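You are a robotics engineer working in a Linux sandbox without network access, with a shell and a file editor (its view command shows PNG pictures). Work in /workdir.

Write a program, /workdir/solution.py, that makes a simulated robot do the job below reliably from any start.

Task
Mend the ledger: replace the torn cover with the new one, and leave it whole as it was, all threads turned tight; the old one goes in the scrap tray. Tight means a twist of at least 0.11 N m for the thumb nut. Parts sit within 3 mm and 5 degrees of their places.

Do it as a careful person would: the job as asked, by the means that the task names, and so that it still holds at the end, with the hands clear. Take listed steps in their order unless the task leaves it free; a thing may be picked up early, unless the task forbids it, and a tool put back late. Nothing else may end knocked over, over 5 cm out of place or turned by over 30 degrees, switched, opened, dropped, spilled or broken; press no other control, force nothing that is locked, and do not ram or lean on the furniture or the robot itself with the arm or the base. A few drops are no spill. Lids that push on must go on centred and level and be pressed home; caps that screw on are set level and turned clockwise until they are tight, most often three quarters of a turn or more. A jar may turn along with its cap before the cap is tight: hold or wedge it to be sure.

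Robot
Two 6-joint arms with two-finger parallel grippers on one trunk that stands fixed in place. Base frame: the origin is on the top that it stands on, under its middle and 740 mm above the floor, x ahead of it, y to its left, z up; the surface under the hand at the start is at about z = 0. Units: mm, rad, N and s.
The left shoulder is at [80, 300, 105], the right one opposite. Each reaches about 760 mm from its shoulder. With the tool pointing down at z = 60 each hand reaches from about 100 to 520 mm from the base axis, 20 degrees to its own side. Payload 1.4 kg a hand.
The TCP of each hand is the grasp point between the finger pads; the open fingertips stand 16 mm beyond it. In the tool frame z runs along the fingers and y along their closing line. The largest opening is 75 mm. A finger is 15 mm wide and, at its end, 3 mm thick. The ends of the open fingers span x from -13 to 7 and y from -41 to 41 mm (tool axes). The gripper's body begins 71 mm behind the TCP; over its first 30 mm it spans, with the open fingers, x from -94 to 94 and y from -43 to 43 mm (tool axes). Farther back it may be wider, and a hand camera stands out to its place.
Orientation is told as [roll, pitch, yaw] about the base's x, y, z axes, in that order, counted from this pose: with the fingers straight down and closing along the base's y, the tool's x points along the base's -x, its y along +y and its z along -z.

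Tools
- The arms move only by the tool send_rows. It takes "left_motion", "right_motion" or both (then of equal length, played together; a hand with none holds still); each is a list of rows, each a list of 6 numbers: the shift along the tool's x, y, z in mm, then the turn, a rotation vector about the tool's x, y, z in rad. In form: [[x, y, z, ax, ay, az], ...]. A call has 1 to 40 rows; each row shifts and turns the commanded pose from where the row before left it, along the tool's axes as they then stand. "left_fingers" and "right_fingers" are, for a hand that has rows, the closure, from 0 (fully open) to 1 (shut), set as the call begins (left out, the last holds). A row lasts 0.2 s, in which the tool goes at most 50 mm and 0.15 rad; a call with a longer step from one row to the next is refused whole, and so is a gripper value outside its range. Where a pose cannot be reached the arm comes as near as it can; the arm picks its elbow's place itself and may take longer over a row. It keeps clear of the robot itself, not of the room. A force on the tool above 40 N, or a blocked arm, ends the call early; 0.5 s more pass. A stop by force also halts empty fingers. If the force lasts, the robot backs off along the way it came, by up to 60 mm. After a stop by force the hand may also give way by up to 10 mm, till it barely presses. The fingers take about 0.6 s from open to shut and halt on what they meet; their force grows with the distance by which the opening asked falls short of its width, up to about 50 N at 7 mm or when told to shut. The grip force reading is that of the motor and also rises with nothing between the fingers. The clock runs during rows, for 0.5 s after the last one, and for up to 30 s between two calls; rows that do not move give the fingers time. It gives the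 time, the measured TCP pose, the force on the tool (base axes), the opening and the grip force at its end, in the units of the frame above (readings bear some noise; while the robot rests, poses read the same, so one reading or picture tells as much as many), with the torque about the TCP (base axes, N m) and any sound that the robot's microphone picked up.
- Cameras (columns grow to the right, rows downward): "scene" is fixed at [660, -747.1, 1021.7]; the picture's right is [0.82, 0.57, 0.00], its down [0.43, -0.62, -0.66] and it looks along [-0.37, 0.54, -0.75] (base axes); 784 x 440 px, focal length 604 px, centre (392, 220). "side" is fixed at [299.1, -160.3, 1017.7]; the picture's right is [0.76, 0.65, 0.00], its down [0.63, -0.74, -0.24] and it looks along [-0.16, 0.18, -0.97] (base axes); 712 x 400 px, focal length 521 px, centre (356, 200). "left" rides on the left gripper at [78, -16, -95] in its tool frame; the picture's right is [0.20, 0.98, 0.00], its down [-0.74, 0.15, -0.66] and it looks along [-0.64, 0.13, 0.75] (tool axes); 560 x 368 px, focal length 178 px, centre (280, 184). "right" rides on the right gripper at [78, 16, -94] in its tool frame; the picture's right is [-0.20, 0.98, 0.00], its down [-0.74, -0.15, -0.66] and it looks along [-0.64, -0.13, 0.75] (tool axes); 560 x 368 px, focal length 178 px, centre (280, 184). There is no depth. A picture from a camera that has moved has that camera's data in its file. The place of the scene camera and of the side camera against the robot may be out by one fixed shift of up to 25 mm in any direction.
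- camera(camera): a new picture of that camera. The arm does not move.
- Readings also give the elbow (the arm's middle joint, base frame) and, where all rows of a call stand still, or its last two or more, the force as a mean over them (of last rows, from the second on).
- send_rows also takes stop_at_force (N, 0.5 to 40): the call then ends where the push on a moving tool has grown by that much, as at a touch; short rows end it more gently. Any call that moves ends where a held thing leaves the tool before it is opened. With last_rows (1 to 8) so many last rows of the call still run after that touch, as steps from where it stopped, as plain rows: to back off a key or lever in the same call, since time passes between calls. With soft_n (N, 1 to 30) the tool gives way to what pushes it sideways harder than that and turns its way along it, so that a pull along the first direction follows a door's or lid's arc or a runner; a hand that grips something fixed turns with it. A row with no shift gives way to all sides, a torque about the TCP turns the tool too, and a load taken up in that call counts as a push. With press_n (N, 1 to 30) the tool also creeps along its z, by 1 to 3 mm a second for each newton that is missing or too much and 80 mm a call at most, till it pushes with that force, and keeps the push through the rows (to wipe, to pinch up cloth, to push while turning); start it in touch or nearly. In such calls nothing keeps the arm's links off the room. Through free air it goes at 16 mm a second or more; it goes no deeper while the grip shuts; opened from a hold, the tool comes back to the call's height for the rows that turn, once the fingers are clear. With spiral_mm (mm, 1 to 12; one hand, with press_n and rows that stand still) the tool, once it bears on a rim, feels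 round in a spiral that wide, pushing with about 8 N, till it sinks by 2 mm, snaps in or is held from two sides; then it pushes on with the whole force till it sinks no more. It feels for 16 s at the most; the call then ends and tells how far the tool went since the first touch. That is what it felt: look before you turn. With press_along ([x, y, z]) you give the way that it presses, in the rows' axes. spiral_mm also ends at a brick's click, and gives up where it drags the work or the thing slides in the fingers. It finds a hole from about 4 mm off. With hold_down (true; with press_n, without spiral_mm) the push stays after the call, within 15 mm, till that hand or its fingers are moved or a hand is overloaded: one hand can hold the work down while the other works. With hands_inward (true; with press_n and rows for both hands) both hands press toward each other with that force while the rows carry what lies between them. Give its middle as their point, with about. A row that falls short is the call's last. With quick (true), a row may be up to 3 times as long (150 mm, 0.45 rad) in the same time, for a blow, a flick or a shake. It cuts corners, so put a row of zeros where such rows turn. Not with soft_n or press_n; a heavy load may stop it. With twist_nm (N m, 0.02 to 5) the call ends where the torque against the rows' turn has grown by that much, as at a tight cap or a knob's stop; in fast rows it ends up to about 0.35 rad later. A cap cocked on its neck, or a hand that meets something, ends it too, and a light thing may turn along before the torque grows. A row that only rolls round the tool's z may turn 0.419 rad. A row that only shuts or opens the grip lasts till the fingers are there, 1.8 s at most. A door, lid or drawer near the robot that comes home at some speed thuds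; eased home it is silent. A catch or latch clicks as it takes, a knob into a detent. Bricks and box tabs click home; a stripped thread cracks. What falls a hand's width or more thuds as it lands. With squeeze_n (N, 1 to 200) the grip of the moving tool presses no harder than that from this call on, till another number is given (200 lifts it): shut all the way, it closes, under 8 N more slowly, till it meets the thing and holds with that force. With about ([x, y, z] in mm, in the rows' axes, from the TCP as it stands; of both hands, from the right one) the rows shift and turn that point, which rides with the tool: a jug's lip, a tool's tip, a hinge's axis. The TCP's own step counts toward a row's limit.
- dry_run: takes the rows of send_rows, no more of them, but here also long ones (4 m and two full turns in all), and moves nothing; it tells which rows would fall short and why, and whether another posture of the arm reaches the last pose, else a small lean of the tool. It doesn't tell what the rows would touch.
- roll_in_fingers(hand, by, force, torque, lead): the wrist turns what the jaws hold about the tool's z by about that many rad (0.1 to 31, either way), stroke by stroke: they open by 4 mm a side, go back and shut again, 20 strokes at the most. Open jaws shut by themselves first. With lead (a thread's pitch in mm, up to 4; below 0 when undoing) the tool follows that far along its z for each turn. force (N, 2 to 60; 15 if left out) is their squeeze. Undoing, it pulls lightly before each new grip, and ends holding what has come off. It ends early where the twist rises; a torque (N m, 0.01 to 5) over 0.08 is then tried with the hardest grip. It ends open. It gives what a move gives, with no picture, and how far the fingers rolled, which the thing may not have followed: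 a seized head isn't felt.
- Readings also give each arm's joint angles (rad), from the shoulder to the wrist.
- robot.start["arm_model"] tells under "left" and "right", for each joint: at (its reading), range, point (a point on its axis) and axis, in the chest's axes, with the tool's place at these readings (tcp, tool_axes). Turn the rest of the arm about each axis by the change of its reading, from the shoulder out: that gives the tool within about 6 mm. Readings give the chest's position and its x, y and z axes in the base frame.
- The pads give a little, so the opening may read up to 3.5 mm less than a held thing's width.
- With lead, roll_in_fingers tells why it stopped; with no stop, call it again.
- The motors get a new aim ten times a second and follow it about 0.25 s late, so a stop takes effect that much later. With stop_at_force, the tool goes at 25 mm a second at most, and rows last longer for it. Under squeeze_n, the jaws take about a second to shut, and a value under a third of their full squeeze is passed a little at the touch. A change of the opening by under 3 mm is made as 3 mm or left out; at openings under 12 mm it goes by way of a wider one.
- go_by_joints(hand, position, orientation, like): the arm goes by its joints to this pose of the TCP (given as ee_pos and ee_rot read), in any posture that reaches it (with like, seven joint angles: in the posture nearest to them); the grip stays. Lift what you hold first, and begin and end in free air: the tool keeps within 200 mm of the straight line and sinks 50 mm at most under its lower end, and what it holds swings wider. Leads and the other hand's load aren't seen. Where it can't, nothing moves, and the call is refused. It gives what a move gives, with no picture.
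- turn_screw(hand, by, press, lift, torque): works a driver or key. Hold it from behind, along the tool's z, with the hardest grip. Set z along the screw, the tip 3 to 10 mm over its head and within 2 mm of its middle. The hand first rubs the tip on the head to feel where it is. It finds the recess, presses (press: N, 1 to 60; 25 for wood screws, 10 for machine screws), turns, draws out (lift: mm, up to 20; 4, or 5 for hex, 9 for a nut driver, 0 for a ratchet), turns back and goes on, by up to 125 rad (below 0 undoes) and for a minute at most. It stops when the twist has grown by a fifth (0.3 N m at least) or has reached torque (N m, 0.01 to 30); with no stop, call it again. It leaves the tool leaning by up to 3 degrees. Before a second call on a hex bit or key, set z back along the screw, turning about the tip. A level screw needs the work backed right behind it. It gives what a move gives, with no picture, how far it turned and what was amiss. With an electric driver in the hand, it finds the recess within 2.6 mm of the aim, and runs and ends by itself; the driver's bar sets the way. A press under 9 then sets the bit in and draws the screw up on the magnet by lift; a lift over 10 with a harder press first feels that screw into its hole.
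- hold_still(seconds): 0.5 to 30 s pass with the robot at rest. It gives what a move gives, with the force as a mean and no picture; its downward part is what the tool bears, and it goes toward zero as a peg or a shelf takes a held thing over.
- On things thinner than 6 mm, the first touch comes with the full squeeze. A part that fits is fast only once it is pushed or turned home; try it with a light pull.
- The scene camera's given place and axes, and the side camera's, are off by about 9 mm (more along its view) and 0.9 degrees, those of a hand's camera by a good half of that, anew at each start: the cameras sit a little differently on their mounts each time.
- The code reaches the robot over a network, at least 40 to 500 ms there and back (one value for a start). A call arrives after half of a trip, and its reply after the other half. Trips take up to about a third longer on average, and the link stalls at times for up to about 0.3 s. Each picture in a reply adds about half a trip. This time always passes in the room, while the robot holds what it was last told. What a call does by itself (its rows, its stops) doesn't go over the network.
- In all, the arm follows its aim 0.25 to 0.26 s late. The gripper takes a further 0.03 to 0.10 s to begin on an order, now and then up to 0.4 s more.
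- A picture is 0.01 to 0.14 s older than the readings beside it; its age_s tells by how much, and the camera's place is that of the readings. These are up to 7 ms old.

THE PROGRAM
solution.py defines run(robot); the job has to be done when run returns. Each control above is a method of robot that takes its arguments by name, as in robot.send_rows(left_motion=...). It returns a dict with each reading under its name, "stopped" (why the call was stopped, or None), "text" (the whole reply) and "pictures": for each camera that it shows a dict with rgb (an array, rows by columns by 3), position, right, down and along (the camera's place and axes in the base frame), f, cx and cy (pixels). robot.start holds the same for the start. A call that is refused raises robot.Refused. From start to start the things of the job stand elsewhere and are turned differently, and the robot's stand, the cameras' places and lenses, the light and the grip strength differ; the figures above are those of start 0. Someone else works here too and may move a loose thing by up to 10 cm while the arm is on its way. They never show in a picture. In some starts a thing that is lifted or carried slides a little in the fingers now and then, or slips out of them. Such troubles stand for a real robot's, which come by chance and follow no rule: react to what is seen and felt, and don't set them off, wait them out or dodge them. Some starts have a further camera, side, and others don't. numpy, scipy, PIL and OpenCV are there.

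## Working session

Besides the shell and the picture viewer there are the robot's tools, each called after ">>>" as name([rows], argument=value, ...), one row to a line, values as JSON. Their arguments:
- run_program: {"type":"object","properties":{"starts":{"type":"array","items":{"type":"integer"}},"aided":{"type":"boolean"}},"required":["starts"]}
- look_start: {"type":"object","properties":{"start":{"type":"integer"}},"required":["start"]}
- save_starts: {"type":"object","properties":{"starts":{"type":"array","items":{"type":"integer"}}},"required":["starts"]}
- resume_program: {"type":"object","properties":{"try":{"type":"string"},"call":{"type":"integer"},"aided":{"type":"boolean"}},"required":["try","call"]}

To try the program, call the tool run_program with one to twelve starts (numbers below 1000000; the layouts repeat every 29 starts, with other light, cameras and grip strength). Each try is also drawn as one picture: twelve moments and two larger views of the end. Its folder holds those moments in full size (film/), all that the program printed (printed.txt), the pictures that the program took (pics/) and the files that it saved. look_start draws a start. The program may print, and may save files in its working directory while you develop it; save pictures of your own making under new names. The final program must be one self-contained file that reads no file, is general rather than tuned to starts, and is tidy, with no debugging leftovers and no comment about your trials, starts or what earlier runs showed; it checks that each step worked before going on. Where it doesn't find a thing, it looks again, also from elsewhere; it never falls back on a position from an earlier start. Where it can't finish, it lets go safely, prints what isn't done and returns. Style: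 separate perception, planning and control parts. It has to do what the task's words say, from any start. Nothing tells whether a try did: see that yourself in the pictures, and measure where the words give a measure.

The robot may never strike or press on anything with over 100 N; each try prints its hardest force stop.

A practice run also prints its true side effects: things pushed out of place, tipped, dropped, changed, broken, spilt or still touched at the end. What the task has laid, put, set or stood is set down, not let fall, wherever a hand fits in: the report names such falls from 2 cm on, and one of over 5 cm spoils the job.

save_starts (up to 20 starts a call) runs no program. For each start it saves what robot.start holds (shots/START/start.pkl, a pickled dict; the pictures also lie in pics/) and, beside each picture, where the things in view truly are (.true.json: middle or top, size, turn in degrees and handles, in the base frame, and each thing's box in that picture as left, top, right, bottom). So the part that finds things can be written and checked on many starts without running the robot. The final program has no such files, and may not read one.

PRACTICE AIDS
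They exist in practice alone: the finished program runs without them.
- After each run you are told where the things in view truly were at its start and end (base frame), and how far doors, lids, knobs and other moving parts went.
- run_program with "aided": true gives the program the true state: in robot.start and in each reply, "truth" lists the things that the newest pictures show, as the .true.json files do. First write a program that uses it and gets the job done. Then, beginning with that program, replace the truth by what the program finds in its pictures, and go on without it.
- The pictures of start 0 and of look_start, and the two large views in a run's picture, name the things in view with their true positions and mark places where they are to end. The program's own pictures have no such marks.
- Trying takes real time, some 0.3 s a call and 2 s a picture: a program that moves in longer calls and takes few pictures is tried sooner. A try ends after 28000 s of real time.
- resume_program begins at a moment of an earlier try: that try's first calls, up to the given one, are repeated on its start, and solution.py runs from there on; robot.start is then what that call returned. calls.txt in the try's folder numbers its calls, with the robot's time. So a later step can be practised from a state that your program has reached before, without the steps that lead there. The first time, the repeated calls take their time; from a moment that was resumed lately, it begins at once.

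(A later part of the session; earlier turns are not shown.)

```bash
cd /workdir; ls; wc -l src/*.py; cat src/j_task.py
```

```text
__pycache__
dev
pics
runs
shots
solution.py
src
start0
view
   104 src/a_geometry.py
    87 src/b_kinematics.py
   244 src/c_things.py
   219 src/d_edges.py
   112 src/e_search.py
   127 src/f_calibration.py
   214 src/g_world.py
   357 src/h_planning.py
   309 src/i_control.py
   504 src/j_task.py
  2277 total


# =====================================================================================
# The job
# =====================================================================================

class Hands:
    """The two arms with their cameras: going somewhere, finding a thing, carrying it."""

    def __init__(self, robot):
        self.robot = robot
        chains = {side: Chain(robot.start, side) for side in ("left", "right")}
        self.calibration = Calibration(robot.start, chains)
        self.world = World(self.calibration)
        self.arms = {side: Arm(robot, side, self.world) for side in chains}
        self.reaches = [arm.reach for arm in self.arms.values()]
        self.is_surveyed = False
        self.practised = set()

    def survey(self):
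        """Maps the table, finds the big things, and learns from them where the hands truly are."""
        world, views = self.world, []
        for side in self.arms:
            fingers = fit_outline(fingers_outline(side), Picture(self.robot.start["pictures"][side]),
                                  inverse(self.calibration.mount(side)), (4.5, 2.7, 4.5) + (0.005,) * 3)
            if fingers.share > 0.6:
                self.calibration.add(side, None, fingers)
        for arm in self.arms.values():
            for pose in survey_poses(arm.reach):
                self.travel(arm, pose)
                views.append(arm.view())
                for cover in (world.torn, world.new):
                    world.sight(views[-1], cover)
            self.park(arm)
        for view in views:
            world.note_table(view)
            if view.side == "left" or world.tray.pose is None:
                world.sight(view, world.tray)
        for thing in (world.torn, world.new, world.tray):
            if thing.pose is None:
                self.find(thing)
        self.is_surveyed = True

    def use(self, side):
        """The arm of this side, once the other one is out of its way."""
        for arm in self.arms.values():
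            if arm.side != side:
                self.park(arm)
        return self.arms[side]

    def park(self, arm):
        if not arm.is_parked:
            self.travel(arm, arm.reach.home)
            arm.is_parked = True

    def rise(self, arm, z=HOVER):
        angles = highest_over(arm.reach, arm.pose, z) if arm.pose[2, 3] < z - 6 else None
        if angles is not None:
            arm.glide([self.calibration.tool(arm.side, angles)], stride=10)

    def travel(self, arm, goal, opening=None):
        self.rise(arm)
        if arm.was_stopped and arm.pose[2, 3] > 65:
            arm.reset_command()
        poses = route(arm.reach, arm.angles, goal, self.world.terrain(), max(arm.opening, opening or 0))
        if poses is None:
            raise Trouble(f"the {arm.side} hand has no clear way to {goal[:3, 3].round()}")
        arm.trim = np.zeros(6)
        arm.glide(poses, stride=35, opening=opening)

    def look(self, arm, thing):
        view = arm.view()
        is_seen = self.world.sight(view, thing)
        self.world.note_table(view)
        return is_seen

    def inspect(self, thing, point, sides=None, views=1):
        """Goes to look at a place till the thing has been seen so many times."""
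        seen = 0
        nearest = min(self.reaches, key=lambda reach: np.linalg.norm(reach.chain.foot - point))
        for side in sides or [nearest.side]:
            arm = self.use(side)
            for tries, pose in enumerate(viewing_poses(arm.reach, point, self.world.terrain())):
                try:
                    self.travel(arm, pose)
                except Trouble:
                    continue
                seen += self.look(arm, thing)
                if seen >= views or tries - seen >= 1:
                    break
        return seen > 0

    def find(self, thing):
        """Looks where the thing was, then where the fixed cameras show its colour, then everywhere."""
        if thing.pose is not None and self.inspect(thing, thing.pose[:3, 3]):
            return
        for arm in self.arms.values():
            self.park(arm)
        for camera in self.robot.start["pictures"].keys() & {"scene", "side"}:
            picture = Picture(self.robot.camera(camera=camera)["pictures"][camera])
            for place in rough_places(picture, thing, thing.level, count=3):
                if self.world.terrain().is_open(place[:3, 3]) and self.inspect(thing, place[:3, 3]):
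                    return
        for side in self.arms:
            arm = self.use(side)
            for pose in survey_poses(arm.reach):
                self.travel(arm, pose)
                if self.look(arm, thing):
                    self.inspect(thing, thing.pose[:3, 3])
                    return
        raise Trouble(f"the {thing.name} is nowhere to be seen")

    def practise(self, side, cover):
        """Before an arm first touches anything, it looks at a cover from several sides."""
        if side not in self.practised:
            if not self.inspect(cover, apply(cover.pose, (30, 0, 0)), [side], views=5):
                self.find(cover)
            self.practised.add(side)

    def close_in(self, arm, thing, grip_for, opening):
        """Brings the open fingers round a thing, looking on the way whether it is still there."""
        def check(leeway):
            aim = grip_for()
            if not self.look(arm, thing) or distance(aim, grip_for()) > leeway:
                raise Trouble(f"the {thing.name} is not where it was")
            return distance(aim, grip_for())

        self.travel(arm, hover_over(arm.reach, grip_for()), opening)
        if arm.pose[2, 3] > grip_for()[2, 3] + 34:
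            arm.glide([shift(z=26) @ grip_for()], stride=12)
        if check(25) > 3:
            arm.glide([shift(z=22) @ grip_for()], stride=10)
        arm.glide([shift(z=7) @ grip_for()], stride=6)
        check(4)
        arm.settle(shift(z=3.5) @ grip_for(), 1.0, 4)
        arm.follow([grip_for()], stride=2, rest=1)
        if arm.pose[2, 3] > grip_for()[2, 3] + 2:
            arm.feel(shift(z=-2) @ grip_for(), 4)

    def pick(self, arm, thing, grip_for, opening, squeeze):
        self.close_in(arm, thing, grip_for, opening)
        if not arm.shut(squeeze):
            raise Trouble(f"the fingers did not close on the {thing.name}")
        if thing in self.world.nuts:
            thing.pose = flat_pose(*thing.pose[:3, 3], tool_yaw(arm.pose))
        hold = inverse(arm.pose) @ thing.pose
        if thing in self.world.nuts:
            hold[1, 3] = 0
        elif not thing.astray:
            thing.refuge = thing.pose @ shift(-26 if thing.on_ledger else 0)
        arm.take(thing, hold)

    def carry(self, arm, goal):
        """Lifts the held thing and takes it low over the table to above the goal."""
        def path():
            for least_ease in (Reach.STRICT, Reach.LENIENT, 2 * Reach.LENIENT):
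                poses = carry_path(arm.reach, arm.held, arm.hold, start, goal, terrain, least_ease)
                if poses is not None:
                    return poses
            raise Trouble(f"there is no way to carry the {arm.held.name}")

        start, terrain = arm.pose @ arm.hold, self.world.terrain()
        start = flattened(start, start[2, 3])
        arm.trim = np.zeros(6)
        arm.glide([shift(z=3) @ path()[0]], stride=4)
        arm.check_hold()
        poses = path()
        arm.settle(poses[0], 2.5, 2)
        arm.glide(poses, stride=20)
        return arm.check_hold()

    def approach(self, arm, target, place_for):
        """Carries the held thing to a place by its target, and finds the target anew from there."""
        for _ in range(3):
            before = target.pose
            if not self.world.sight(self.carry(arm, place_for()), target, arm.held not in self.world.nuts):
                break
            if distance(before, target.pose) < 20:
                return
        raise Trouble(f"the {target.name} is not where it was")

    def set_down(self, arm, goal, opening):
        """Lowers the held thing till it bears on what is at the goal's height, and leaves it there."""
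        tool = goal @ inverse(arm.hold)
        if arm.pose[2, 3] > tool[2, 3] + 16 and arm.feel(shift(z=8) @ tool, 9, stride=5):
            raise Trouble(f"something is in the way of the {arm.held.name}")
        arm.settle(shift(z=6) @ tool, 2.0, 3)
        for _ in range(2):
            arm.feel(shift(z=-5) @ tool, 4)
            if arm.pose[2, 3] < tool[2, 3] + 2:
                break
        thing = arm.let_go()
        thing.level = goal[2, 3]
        thing.pose = flattened(thing.pose, thing.level)
        arm.open(opening)
        self.rise(arm)
        if not self.look(arm, thing):
            thing.astray = True
            raise Trouble(f"the {thing.name} does not lie as it was put")

    def put_aside(self, arm, taker=None):
        """Puts a held cover back, or a held nut where the taker's hand can get it or roll it over."""
        def suits(foot):
            if thing.is_upright:
                return next(nut_grips((taker or arm).reach, foot, terrain, 0.12), None) is not None
            return any(roll_over_yaw(reach, foot, terrain, 6) is not None for reach in self.reaches)

        world, thing, terrain = self.world, arm.held, self.world.terrain()
        goal = thing.refuge
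        if thing in world.nuts:
            goal = nut_rest(arm.reach, thing, arm.hold, arm.pose @ arm.hold, terrain, world.new.pose[:2, 3], suits)
        if goal is None:
            raise Trouble(f"there is no room for the {thing.name}")
        self.carry(arm, goal)
        self.set_down(arm, goal, 42)

    def clear_hands(self):
        """Leaves both hands empty, open and lifted; what one holds is first set down."""
        for arm in self.arms.values():
            if arm.held is not None:
                try:
                    self.put_aside(arm)
                except Trouble as trouble:
                    print(trouble)
            if arm.held is not None:
                arm.feel(shift(z=-(arm.pose @ arm.hold)[2, 3] - 4) @ arm.pose, 6)
                arm.let_go(astray=True)
            if not arm.is_parked:
                arm.open(max(42, arm.opening))
                self.rise(arm)
        for thing in self.world.placed():
            if thing.astray:
                self.world.note_fall(thing)


class Job(Hands):
    """Mending the ledger. Each step starts from what is known now, so it can be tried again."""

    def __init__(self, robot):
        super().__init__(robot)
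        self.tight, self.crossed = set(), set()     # posts
        self.is_checked = False

    def turner_at(self, post):
        sweep = plan_sweep(self.reaches, self.world.cover, post, self.world.terrain())
        if sweep is None:
            raise Trouble("no hand has room to turn the nut")
        if sweep.side not in self.practised:
            self.practise(sweep.side, self.world.cover)
            return self.turner_at(post)
        return NutTurner(self.use(sweep.side), post, sweep)

    def reach_round_nut(self, post):
        """Puts the open fingers round the nut on this post."""
        turner = self.turner_at(post)
        self.close_in(turner.arm, self.world.cover, lambda: turner.grip(turner.sweep.view), NUT_OPENING)
        turner.arm.trim = np.zeros(6)
        if turner.look() is None and not turner.arm.shut(turner.SQUEEZE):
            nut = self.world.nuts[post]
            nut.pose, nut.astray = shift(*self.world.post_place(post)), True
            self.world.note_nut(post, None)
            raise Trouble("the nut is not on its post")
        return turner

    def take_nut_off(self, post):
        turner = self.reach_round_nut(post)
        turner.undo()
        self.crossed.discard(post)
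        self.put_aside(turner.arm)

    def pick_nut(self, nut, arms):
        """Picks a loose nut up with the first of these arms that can; gives that arm."""
        terrain = self.world.terrain(nut)
        for ground, least_ease, arm in itertools.product((terrain, terrain.tight()), (0.05, Reach.LENIENT), arms):
            for grip in nut_grips(arm.reach, nut.pose[:3, 3], ground, least_ease):
                if can_get_to(arm.reach, grip, self.world.terrain()):
                    self.practise(arm.side, self.world.new)
                    self.pick(self.use(arm.side), nut, lambda: down_pose(
                        nut.pose[:3, 3] + (0, 0, NUT_GRIP), tool_yaw(grip)), NUT_OPENING, 30)
                    return arm
        raise Trouble("no hand can take the thumb nut")

    def recover_nut(self, post):
        """Takes a nut that has fallen to a good place on the table, and turns it the right way up."""
        world, nut = self.world, self.world.nuts[post]
        if nut.is_upright and np.linalg.norm(nut.pose[:2, 3] - world.post_place(post)[:2]) < 6:
            nut.pose, nut.astray = None, False
            return world.note_nut(post, NUT_FREE)
        for arm in [] if nut.astray else self.arms.values():
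            yaw = roll_over_yaw(arm.reach, nut.pose[:3, 3], world.terrain(nut).tight(), 3)
            if yaw is not None:
                self.practise(arm.side, world.new)
                return self.roll_over(self.use(arm.side), nut, yaw)
        self.put_aside(self.pick_nut(nut, self.arms.values()))

    def roll_over(self, arm, nut, yaw):
        """Tips a nut onto its side and then onto its other face, and keeps it between the fingers meanwhile."""
        def poses(ahead, height, *pitches):
            centre = nut.pose[:3, 3] + height * np.eye(3)[2] - ahead * heading(yaw)
            return [pitched_grip(centre, yaw, pitch) for pitch in np.linspace(pitches[0], pitches[-1], 10)]

        self.close_in(arm, nut, lambda: pitched_grip(nut.pose[:3, 3] + (0, 0, NUT_HEIGHT / 2), yaw, ROLL_PITCH),
                      NUT_OPENING)
        nut.astray = True
        for is_first in (True, False):
            if not arm.shut(20):
                raise Trouble("the fingers did not close on the thumb nut")
            arm.glide(poses(0, 20, ROLL_PITCH, -ROLL_PITCH), stride=5)
            lowered = poses(0, 13.6 if is_first else 10, -ROLL_PITCH)[0]
            arm.settle(shift(z=2) @ lowered, 1.2, 4)
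            arm.feel(shift(z=-2) @ lowered, 3)
            arm.open(30)
            if is_first:
                arm.trim = np.zeros(6)
                arm.glide(poses(4.5, 15, -ROLL_PITCH, ROLL_PITCH), stride=5)
                arm.settle(poses(4.5, NUT_RADIUS, ROLL_PITCH)[0], 1.0, 4)
        arm.glide(poses(4.5, 45, -ROLL_PITCH, 0), stride=8, opening=NUT_OPENING)
        nut.astray = False
        if not self.look(arm, nut):
            nut.astray = True
        if nut.astray or not nut.is_upright:
            raise Trouble("the thumb nut did not roll over")

    def bring_cover(self, cover, goals):
        """Picks the cover up with a hand that can take it to one of the goals; gives that arm and move.

        If need be, the other hand first sets it down within this one's reach.
        """
        for _ in range(5):
            move = plan_cover_move(self.reaches, cover, goals, self.world.terrain(cover))
            if move is None:
                raise Trouble(f"no hand can bring the {cover.name} to its place")
            if move.side not in self.practised:
                self.practise(move.side, cover)
                continue
            arm = self.use(move.side)
            self.pick(arm, cover, lambda: cover.pose @ move.grip, 46, 45)
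            dress_cover(cover)
            if move.is_last:
                return arm, move
            self.carry(arm, move.goal)
            self.set_down(arm, move.goal, 40)
        raise Trouble(f"the {cover.name} gets no nearer to its place")

    def scrap_torn_cover(self):
        world = self.world

        def goals():
            return [world.tray.pose @ flat_pose(0, 0, TRAY_FLOOR, turn) @ shift(x=-4) for turn in (0, np.pi)]

        def goal():
            return min(goals(), key=lambda goal: abs(wrap(yaw_of(goal) - yaw_of(move.goal))))

        self.find(world.tray)
        arm, move = self.bring_cover(world.torn, goals())
        self.approach(arm, world.tray, lambda: peek_pose(arm.held, goal(), move.grip, world.terrain()))
        arm.glide([flattened(goal(), TRAY_HEIGHT + CLEARANCE) @ inverse(arm.hold)], stride=12)
        self.set_down(arm, goal(), 36)
        if not world.is_scrapped():
            raise Trouble("the torn cover does not lie in the tray")

    def fit_new_cover(self):
        world, cover = self.world, self.world.new

        def goal():
            return flattened(world.ledger.pose, PAGES_HEIGHT)

        self.find(world.ledger)
        arm, move = self.bring_cover(cover, [goal()])
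        for _ in range(3):
            self.approach(arm, world.ledger, lambda: peek_pose(arm.held, goal(), move.grip, world.terrain()))
            if self.seat_cover(arm):
                break
        else:
            raise Trouble("the new cover does not go onto the posts")
        arm.let_go().pose = goal()
        world.note_on_ledger(cover)
        arm.open(40)
        self.rise(arm)
        if not (self.look(arm, cover) or self.inspect(cover, cover.pose[:3, 3], [arm.side])):
            dress_cover(cover)
            cover.astray = True
            raise Trouble("the new cover does not lie flat on the pages")

    def seat_cover(self, arm):
        """Lowers the held cover and rubs it home over the posts and their ledges; tells whether it got there."""
        def tool_at(z, x=0.0, y=0.0, turn=0.0):
            return (flattened(self.world.ledger.pose, z) @ flat_pose(BAR_MIDDLE + x, y, 0, turn)
                    @ shift(-BAR_MIDDLE) @ inverse(hold))

        hold = arm.hold
        arm.glide([tool_at(POST_HEIGHT + 10), tool_at(POST_HEIGHT + 6)], stride=8)
        arm.check_hold()
        hold, centre = arm.hold, np.zeros(3)
        arm.settle(tool_at(POST_HEIGHT + 3), 0.5, 8)
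        arm.follow([tool_at(POST_HEIGHT - 10)], stride=1.5, rest=1)
        for count in range(12):
            cover = inverse(self.world.ledger.pose) @ arm.pose @ arm.hold
            holes = apply(cover, POSTS)
            if holes[:, 2].max() > POST_HEIGHT - 2.5:
                if count >= 5:
                    break
                centre -= 0.7 * np.r_[(holes - POSTS).mean(0)[:2], yaw_of(cover)]
            is_home = holes[:, 2].max() < PAGES_HEIGHT + 2.5
            strokes = centre + rubbing_strokes(count) * (0.4 if is_home else 1.0)
            arm.follow([tool_at(holes[:, 2].mean() - 11, *stroke) for stroke in strokes], stride=2.8, rest=1)
            if is_home:
                return True
            arm.check_hold()
        return False

    def put_nut_on(self, post):
        world, turner = self.world, self.turner_at(post)
        arm, sweep = turner.arm, turner.sweep
        picker = self.pick_nut(world.nuts[post], sorted(self.arms.values(), key=lambda other: other is not arm))
        if picker is not arm:
            return self.put_aside(picker, taker=arm)
        for _ in range(3):
            self.approach(arm, world.new,
                          lambda: flat_pose(*world.post_place(post)[:2], POST_HEIGHT + 16, sweep.view))
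            if turner.start_thread():
                return self.tighten_nut(post, turner)
        raise Trouble("the nut does not take on its thread")

    def tighten_nut(self, post, turner=None):
        turner = turner or self.reach_round_nut(post)
        is_seated = turner.tighten()
        (self.tight if is_seated else self.crossed).add(post)
        self.rise(turner.arm)
        if not is_seated:
            raise Trouble("the nut has jammed above its seat")

    def check_work(self):
        for thing in (self.world.tray, self.world.torn, self.world.new):
            self.find(thing)
        self.is_checked = self.world.is_scrapped()

    def next_step(self):
        """The step that is due, its arguments and the things that it relies on; None at the end."""
        world = self.world
        if not self.is_surveyed:
            return self.survey, (), []
        for post, nut in enumerate(world.nuts):
            if nut.astray or not nut.is_upright:
                return self.recover_nut, (post,), [nut]
        for post, height in enumerate(world.nut_heights):
            if height is not None and (world.torn.on_ledger or post in self.crossed):
                return self.take_nut_off, (post,), [world.cover]
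        if not world.is_scrapped():
            return self.scrap_torn_cover, (), [world.torn]
        if not world.new.on_ledger:
            return self.fit_new_cover, (), [world.new]
        for post, height in enumerate(world.nut_heights):
            if height is None:
                return self.put_nut_on, (post,), [world.new, world.nuts[post]]
            if post not in self.tight:
                return self.tighten_nut, (post,), [world.new]
        return None if self.is_checked else (self.check_work, (), [])

    def left_undone(self):
        world = self.world
        parts = (("the torn cover is not in the scrap tray", world.is_scrapped()),
                 ("the new cover is not on the ledger", world.new.on_ledger),
                 ("the thumb nuts are not both tight on the new cover", len(self.tight) == len(POSTS)))
        return [part for part, is_done in parts if not is_done]

    def mend(self):
        """Does step after step. After a trouble it clears the hands and finds the things anew."""
        attempts, is_in_doubt = Counter(), False
        while max(attempts.values(), default=0) < 9:
            name = "clear_hands"
            try:
                if is_in_doubt:
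                    self.clear_hands()
                if self.next_step() is None:
                    break
                step, arguments, things = self.next_step()
                name = step.__name__, arguments
                for thing in things if is_in_doubt else []:
                    self.find(thing)
                is_in_doubt = False
                step(*arguments)
            except Trouble as trouble:
                print(trouble)
                is_in_doubt = True
            attempts[name] += 1

    def finish(self):
        try:
            self.clear_hands()
            for arm in self.arms.values():
                self.park(arm)
        except Trouble as trouble:
            print(trouble)
        undone = self.left_undone()
        print("Not done: " + "; ".join(undone) if undone else "The ledger is mended.")


def run(robot):
    job = Job(robot)
    try:
        job.mend()
    finally:
        job.finish()
```

```bash
cd /workdir; cat src/i_control.py
```

```text
# =====================================================================================
# Control
# =====================================================================================

class Trouble(Exception):
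    """A step did not work; whoever catches this may look again and try anew."""


class Arm:
    """Moves one arm by true poses, and keeps what its readings tell."""

    BACKLASH = np.radians([0.12, 0.03, 0.0, 0.0, 0.045, 0.05])

    def __init__(self, robot, side, world):
        self.robot, self.side, self.world, self.calibration = robot, side, world, world.calibration
        self.chain, self.reach = self.calibration.chains[side], Reach(side, self.calibration)
        self.command = read_pose(robot.start, side)
        self.stated_mount = inverse(self.command) @ Picture(robot.start["pictures"][side]).pose
        self.motors = self.chain.solve(self.command, self.chain.zero)
        self.slack, self.trim = np.zeros(6), np.zeros(6)
        self.held = None
        self.hold = self.first_hold = None      # the held thing in the tool's axes: now, and as taken
        self.is_parked, self.was_stopped = False, False
        self.note(robot.start)

    def note_pose(self, read, guess):
        motors = self.chain.solve(read, guess)
        if motors is not None:
            self.slack = np.clip(self.slack + motors - self.motors, -self.BACKLASH, self.BACKLASH)
            self.motors = motors
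        self.read, self.angles = read, self.motors - self.slack

    def note(self, reply):
        self.joints = list(reply[self.side + "_joint angles"])
        self.note_pose(read_pose(reply, self.side), np.array(self.joints)[Chain.JOINTS])
        self.opening = reply[self.side + "_gripper_width"]
        self.force = np.array(reply.get(self.side + "_mean force", reply[self.side + "_contact_force"]))
        self.moment = np.array(reply[self.side + "_moment"])

    @property
    def pose(self):
        return self.calibration.tool(self.side, self.angles)

    def view(self):
        data = self.robot.camera(camera=self.side)["pictures"][self.side]
        self.note_pose(Picture(data).pose @ inverse(self.stated_mount), self.motors)
        return View(data, self.side, self.angles, self.opening, self.calibration)

    def command_for(self, pose):
        angles = self.calibration.angles(self.side, pose)
        if angles is None:
            raise Trouble(f"the {self.side} arm does not reach {pose[:3, 3].round()}")
        return self.chain.forward(np.clip(angles + self.trim, *(self.chain.limits + (0.004, -0.004)).T))

    def send(self, commands, stride=25.0, wait=0, rest=0, opening=None, **options):
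        """Plays rows through these commanded poses; tells whether something stopped them."""
        poses, pace = [self.command] * (wait + 1), 0.36 if options.get("quick") else 0.145
        for command in commands:
            first, step = poses[-1], twist_of(inverse(poses[-1]) @ command)
            count = int(max(np.linalg.norm(step[:3]) / stride, np.linalg.norm(step[3:]) / pace)) + 1
            poses += [blend(first, command, (k + 1) / count) for k in range(count)]
        poses += [poses[-1]] * rest
        if opening is not None:
            options[self.side + "_fingers"] = float(1 - opening / FULL_OPENING)
        self.is_parked = False
        return any(self.play(poses[first:first + 40], options) for first in range(1, len(poses), 40))

    def play(self, poses, options):
        """One call. The robot rounds each row, so the next one makes up for that."""
        rows, commands = [], [self.command]
        for pose in poses:
            step = twist_of(inverse(commands[-1]) @ pose)
            rows.append(step[:3].round(1).tolist() + step[3:].round(3).tolist())
            commands.append(commands[-1] @ make_pose(rows[-1][:3], rows[-1][3:]))
        try:
            reply = self.robot.send_rows(**{self.side + "_motion": rows}, **options)
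        except self.robot.Refused as refusal:
            raise Trouble(f"a move of the {self.side} arm was refused: {refusal}") from None
        self.note(reply)
        self.command = self.where_stopped(commands, reply["stopped"]) if reply["stopped"] else commands[-1]
        self.was_stopped |= bool(reply["stopped"])
        if self.held is not None and self.opening < 12:
            raise Trouble(f"the {self.let_go(astray=True).name} slipped from the {self.side} hand")
        return bool(reply["stopped"])

    def where_stopped(self, poses, reason):
        """A stop leaves the command at the tool, or on the rows' line as far as the tool got."""
        def miss(pose):
            return np.linalg.norm(twist_of(inverse(pose) @ self.read) * (1, 1, 1, 100, 100, 100))

        if "line" not in reason:
            return self.read.copy()
        return min((blend(a, b, share) for a, b in zip(poses, poses[1:])
                    for share in np.linspace(0, 1, 6)), key=miss)

    def follow(self, poses, **options):
        return self.send([self.command_for(pose) for pose in poses], **options)

    def glide(self, poses, **options):
        """Follows poses through free air and comes to rest."""
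        was_stopped = self.follow(poses, rest=2, **options)
        lag = twist_of(inverse(self.command) @ self.read)
        if was_stopped or np.linalg.norm(lag[:3]) > 32 or np.linalg.norm(lag[3:]) > 0.17:
            self.command, self.trim = self.read.copy(), np.zeros(6)
            raise Trouble(f"the {self.side} arm did not get where it was sent")

    def reset_command(self):
        """In free air: makes the read pose the commanded one, whatever stops have made of that."""
        turn = Rotation.from_matrix((self.read @ POINT_DOWN)[:3, :3]).as_euler("xyz")
        try:
            reply = self.robot.go_by_joints(hand=self.side, position=self.read[:3, 3].tolist(),
                                            orientation=turn.tolist(), like=self.joints)
        except self.robot.Refused:
            return
        self.command, self.trim, self.was_stopped = self.read.copy(), np.zeros(6), False
        self.note(reply)

    def miss(self, pose):
        return twist_of(inverse(pose) @ self.pose)

    def settle(self, pose, tolerance=0.7, tries=5):
        """Trims the command till the tool rests at the pose, for the joints lag behind it."""
        for _ in range(tries):
            miss = self.miss(pose)
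            if np.linalg.norm(miss[:3]) < tolerance and np.linalg.norm(miss[3:]) < tolerance / 90:
                break
            commanded = self.chain.solve(self.command, self.motors)
            self.trim = np.clip(commanded - self.angles, -0.06, 0.06)
            self.follow([pose], stride=3, rest=1)

    def shut(self, squeeze):
        """Shuts the fingers; tells whether they met something as wide as a nut or a cover's bar."""
        self.send([], rest=6, opening=0, squeeze_n=squeeze)
        return 19 < self.opening < 30

    def open(self, opening):
        self.send([], rest=4, opening=opening)

    def take(self, thing, hold):
        self.held, self.hold, self.first_hold = thing, hold, hold
        thing.pose, thing.landmark, thing.astray = None, None, False

    def check_hold(self):
        """Looks how the held thing sits in the hand; gives the view with the thing masked."""
        view = self.view()
        guess = self.first_hold if self.held in self.world.nuts else self.hold
        seen = self.world.sight_held(view, self.held, guess)
        if seen is not None:
            self.hold = seen
        return view

    def let_go(self, astray=False):
        """Books the held thing as lying where it is now."""
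        thing, self.held = self.held, None
        thing.pose, thing.astray = self.pose @ self.hold, astray
        return thing

    def feel(self, pose, force, stride=2.0):
        """Goes slowly toward a pose; tells whether it met something on the way."""
        return self.follow([pose], stride=stride, stop_at_force=force)


class NutTurner:
    """One hand that turns the nut on one post, stroke by stroke, and keeps count of its height."""

    SQUEEZE, HARDEST = 40, 200
    GUARD = 0.11                # a stroke ends where the twist grows by so many N m
    AIM, PROOF = 0.20, 0.15     # N m beyond the friction: what is tried for, and what counts as tight

    def __init__(self, arm, post, sweep):
        self.arm, self.world, self.post, self.sweep = arm, arm.world, post, sweep
        self.most_strokes = int(2 * (NUT_FREE - NUT_SEAT) / THREAD_LEAD / (sweep.high - sweep.low))
        self.frictions = []     # the twists read at the ends of free clockwise strokes
        self.droop = 0.0        # how far under its command the tool comes to rest

    @property
    def height(self):
        height = self.world.nut_heights[self.post]
        return NUT_FREE if height is None else height

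    @property
    def yaw(self):
        middle = (self.sweep.low + self.sweep.high) / 2
        return middle + wrap(tool_yaw(self.arm.pose) - middle)

    def grip(self, yaw, lift=0.0):
        """The tool's pose with the nut between the fingers, whose tips stay clear of the cover's bar."""
        x, y, _ = self.world.post_place(self.post)
        if self.arm.held:
            return down_pose((x, y, self.height + lift), yaw) @ make_pose(-self.arm.hold[:3, 3])
        return down_pose((x, y, max(self.height, NUT_SEAT + 2.5) + NUT_GRIP + lift), yaw)

    def note_height(self, height):
        self.world.note_nut(self.post, float(np.clip(height, NUT_SEAT, NUT_FREE)))

    def yaws_to(self, yaw, pace):
        return np.linspace(self.yaw, yaw, int(abs(yaw - self.yaw) / pace) + 2)[1:]

    def check_centred(self):
        if np.linalg.norm(self.arm.miss(self.grip(self.yaw))[:2]) > 7:
            raise Trouble("the hand was pushed off the nut's middle")

    def swing(self, yaw):
        """Opens the fingers and takes them round the nut to this yaw, a little above their grip."""
        poses = [self.grip(step, self.droop + 4) for step in (self.yaw, *self.yaws_to(yaw, 0.34))]
        self.arm.glide(poses + [self.grip(yaw, self.droop)], quick=True,
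                       wait=2 if self.arm.opening < 35 else 0, opening=NUT_OPENING)
        self.check_centred()

    def look(self):
        """Finds the ledger anew, for it creeps; gives the nut's height as seen, which corrects the count."""
        if abs(self.yaw - self.sweep.view) > 0.3 or self.arm.opening < 35:
            self.swing(self.sweep.view)
        view = self.arm.view()
        if not self.world.sight(view, self.world.cover):
            raise Trouble("the ledger is not where it was")
        seen = self.world.sight_nut_on_post(view, self.post)
        if seen is not None and abs(seen - self.height) > 2.5:
            self.note_height((seen + self.height) / 2)
        return seen

    def turn(self, yaw, press=0.0, is_guarded=True):
        """Grips the nut and turns it toward this yaw; tells whether a rising twist ended that."""
        arm, first = self.arm, self.yaw
        poses = [self.grip(step, (step - first) * THREAD_LEAD + self.droop - press)
                 for step in self.yaws_to(yaw, 0.14)]
        force = dict(squeeze_n=self.SQUEEZE, twist_nm=self.GUARD) if is_guarded else dict(squeeze_n=self.HARDEST)
        was_stopped = arm.follow(poses, wait=5 if arm.opening > 30 else 0, rest=1, opening=0, **force)
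        self.world.cover.landmark = None
        if not 19 < arm.opening < 28:
            raise Trouble("the fingers lost the nut")
        self.check_centred()
        rise = (self.yaw - first) * THREAD_LEAD
        if arm.held is None:
            self.droop = float(np.clip(self.droop + 0.6 * arm.miss(self.grip(self.yaw, rise))[2], -3, 5))
        self.note_height(self.height + rise)
        return was_stopped

    def comes_up(self):
        """Pulls lightly at the gripped nut; tells whether it came off its post."""
        arm, base, start = self.arm, self.arm.command, self.arm.pose[2, 3]
        for lift in range(5, 24, 3):
            arm.send([shift(z=lift) @ base], stride=2.5, rest=3)
            rise = arm.pose[2, 3] - start
            if arm.force[2] < (-3.5 if rise < 2.5 else -6):
                break
            if rise > 5:
                return True
        arm.send([base], stride=3)
        return False

    def undo(self):
        """Turns the nut off its thread, and ends with it lifted in the fingers."""
        is_tight = self.height < NUT_FREE - 0.2
        for count in range(self.most_strokes):
            if count % 3 == 2:
                self.look()
            self.swing(self.sweep.low)
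            is_stuck = self.turn(self.sweep.high, is_guarded=not is_tight)
            is_tight = is_stuck and self.height < NUT_SEAT + 3
            underside = np.clip(self.arm.pose[2, 3] - self.height, NUT_GRIP - 3, NUT_GRIP + 3)
            if (self.height > NUT_FREE - 1 or is_stuck and not is_tight) and self.comes_up():
                self.world.note_nut(self.post, None)
                self.arm.take(self.world.nuts[self.post], shift(z=underside) @ POINT_DOWN)
                return
        raise Trouble("the nut does not come off")

    def start_thread(self):
        """Sets the held nut on the post and gives it its first stroke; tells whether it took."""
        arm, high = self.arm, self.sweep.high
        arm.glide([self.grip(step, 15) for step in self.yaws_to(high, 0.14)] + [self.grip(high, 7)], stride=4)
        arm.check_hold()
        arm.settle(self.grip(high, 3), 0.4, 8)
        arm.follow([self.grip(high, -3)], stride=1, rest=1)
        arm.trim = np.zeros(6)
        self.turn(self.sweep.low, press=3)
        arm.follow([self.grip(self.yaw)], stride=2)
        if self.comes_up():
            self.world.note_nut(self.post, None)
            return False
        arm.held = None
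        return True

    def tighten(self):
        """Turns the nut down till it bears the twist; tells whether that is on its seat."""
        for count in range(self.most_strokes):
            if count % 3 == 2:
                self.look()
            self.swing(self.sweep.high)
            if not self.turn(self.sweep.low + 0.3):
                self.frictions.append(self.arm.moment[2])
            elif self.wind_up() > self.PROOF:
                seen = self.look()
                return (self.height if seen is None else seen) < NUT_SEAT + 3.8
        raise Trouble("the nut does not get tight")

    def wind_up(self):
        """Turns on in small steps with the hardest grip; gives the twist that the nut has borne."""
        friction = max(0.02, np.median(self.frictions or [0.04]))
        self.arm.shut(self.HARDEST)
        twists, borne = [], 0.0
        while borne < self.AIM and len(twists) < 14 and self.yaw > self.sweep.low:
            self.arm.send([self.arm.command @ flat_pose(0, 0, 0, 0.025)], rest=2)
            twists.append(self.arm.moment[2] - friction)
            if len(twists) >= 3:
                borne = max(borne, np.median(twists[-3:]))
        return float(borne)
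```

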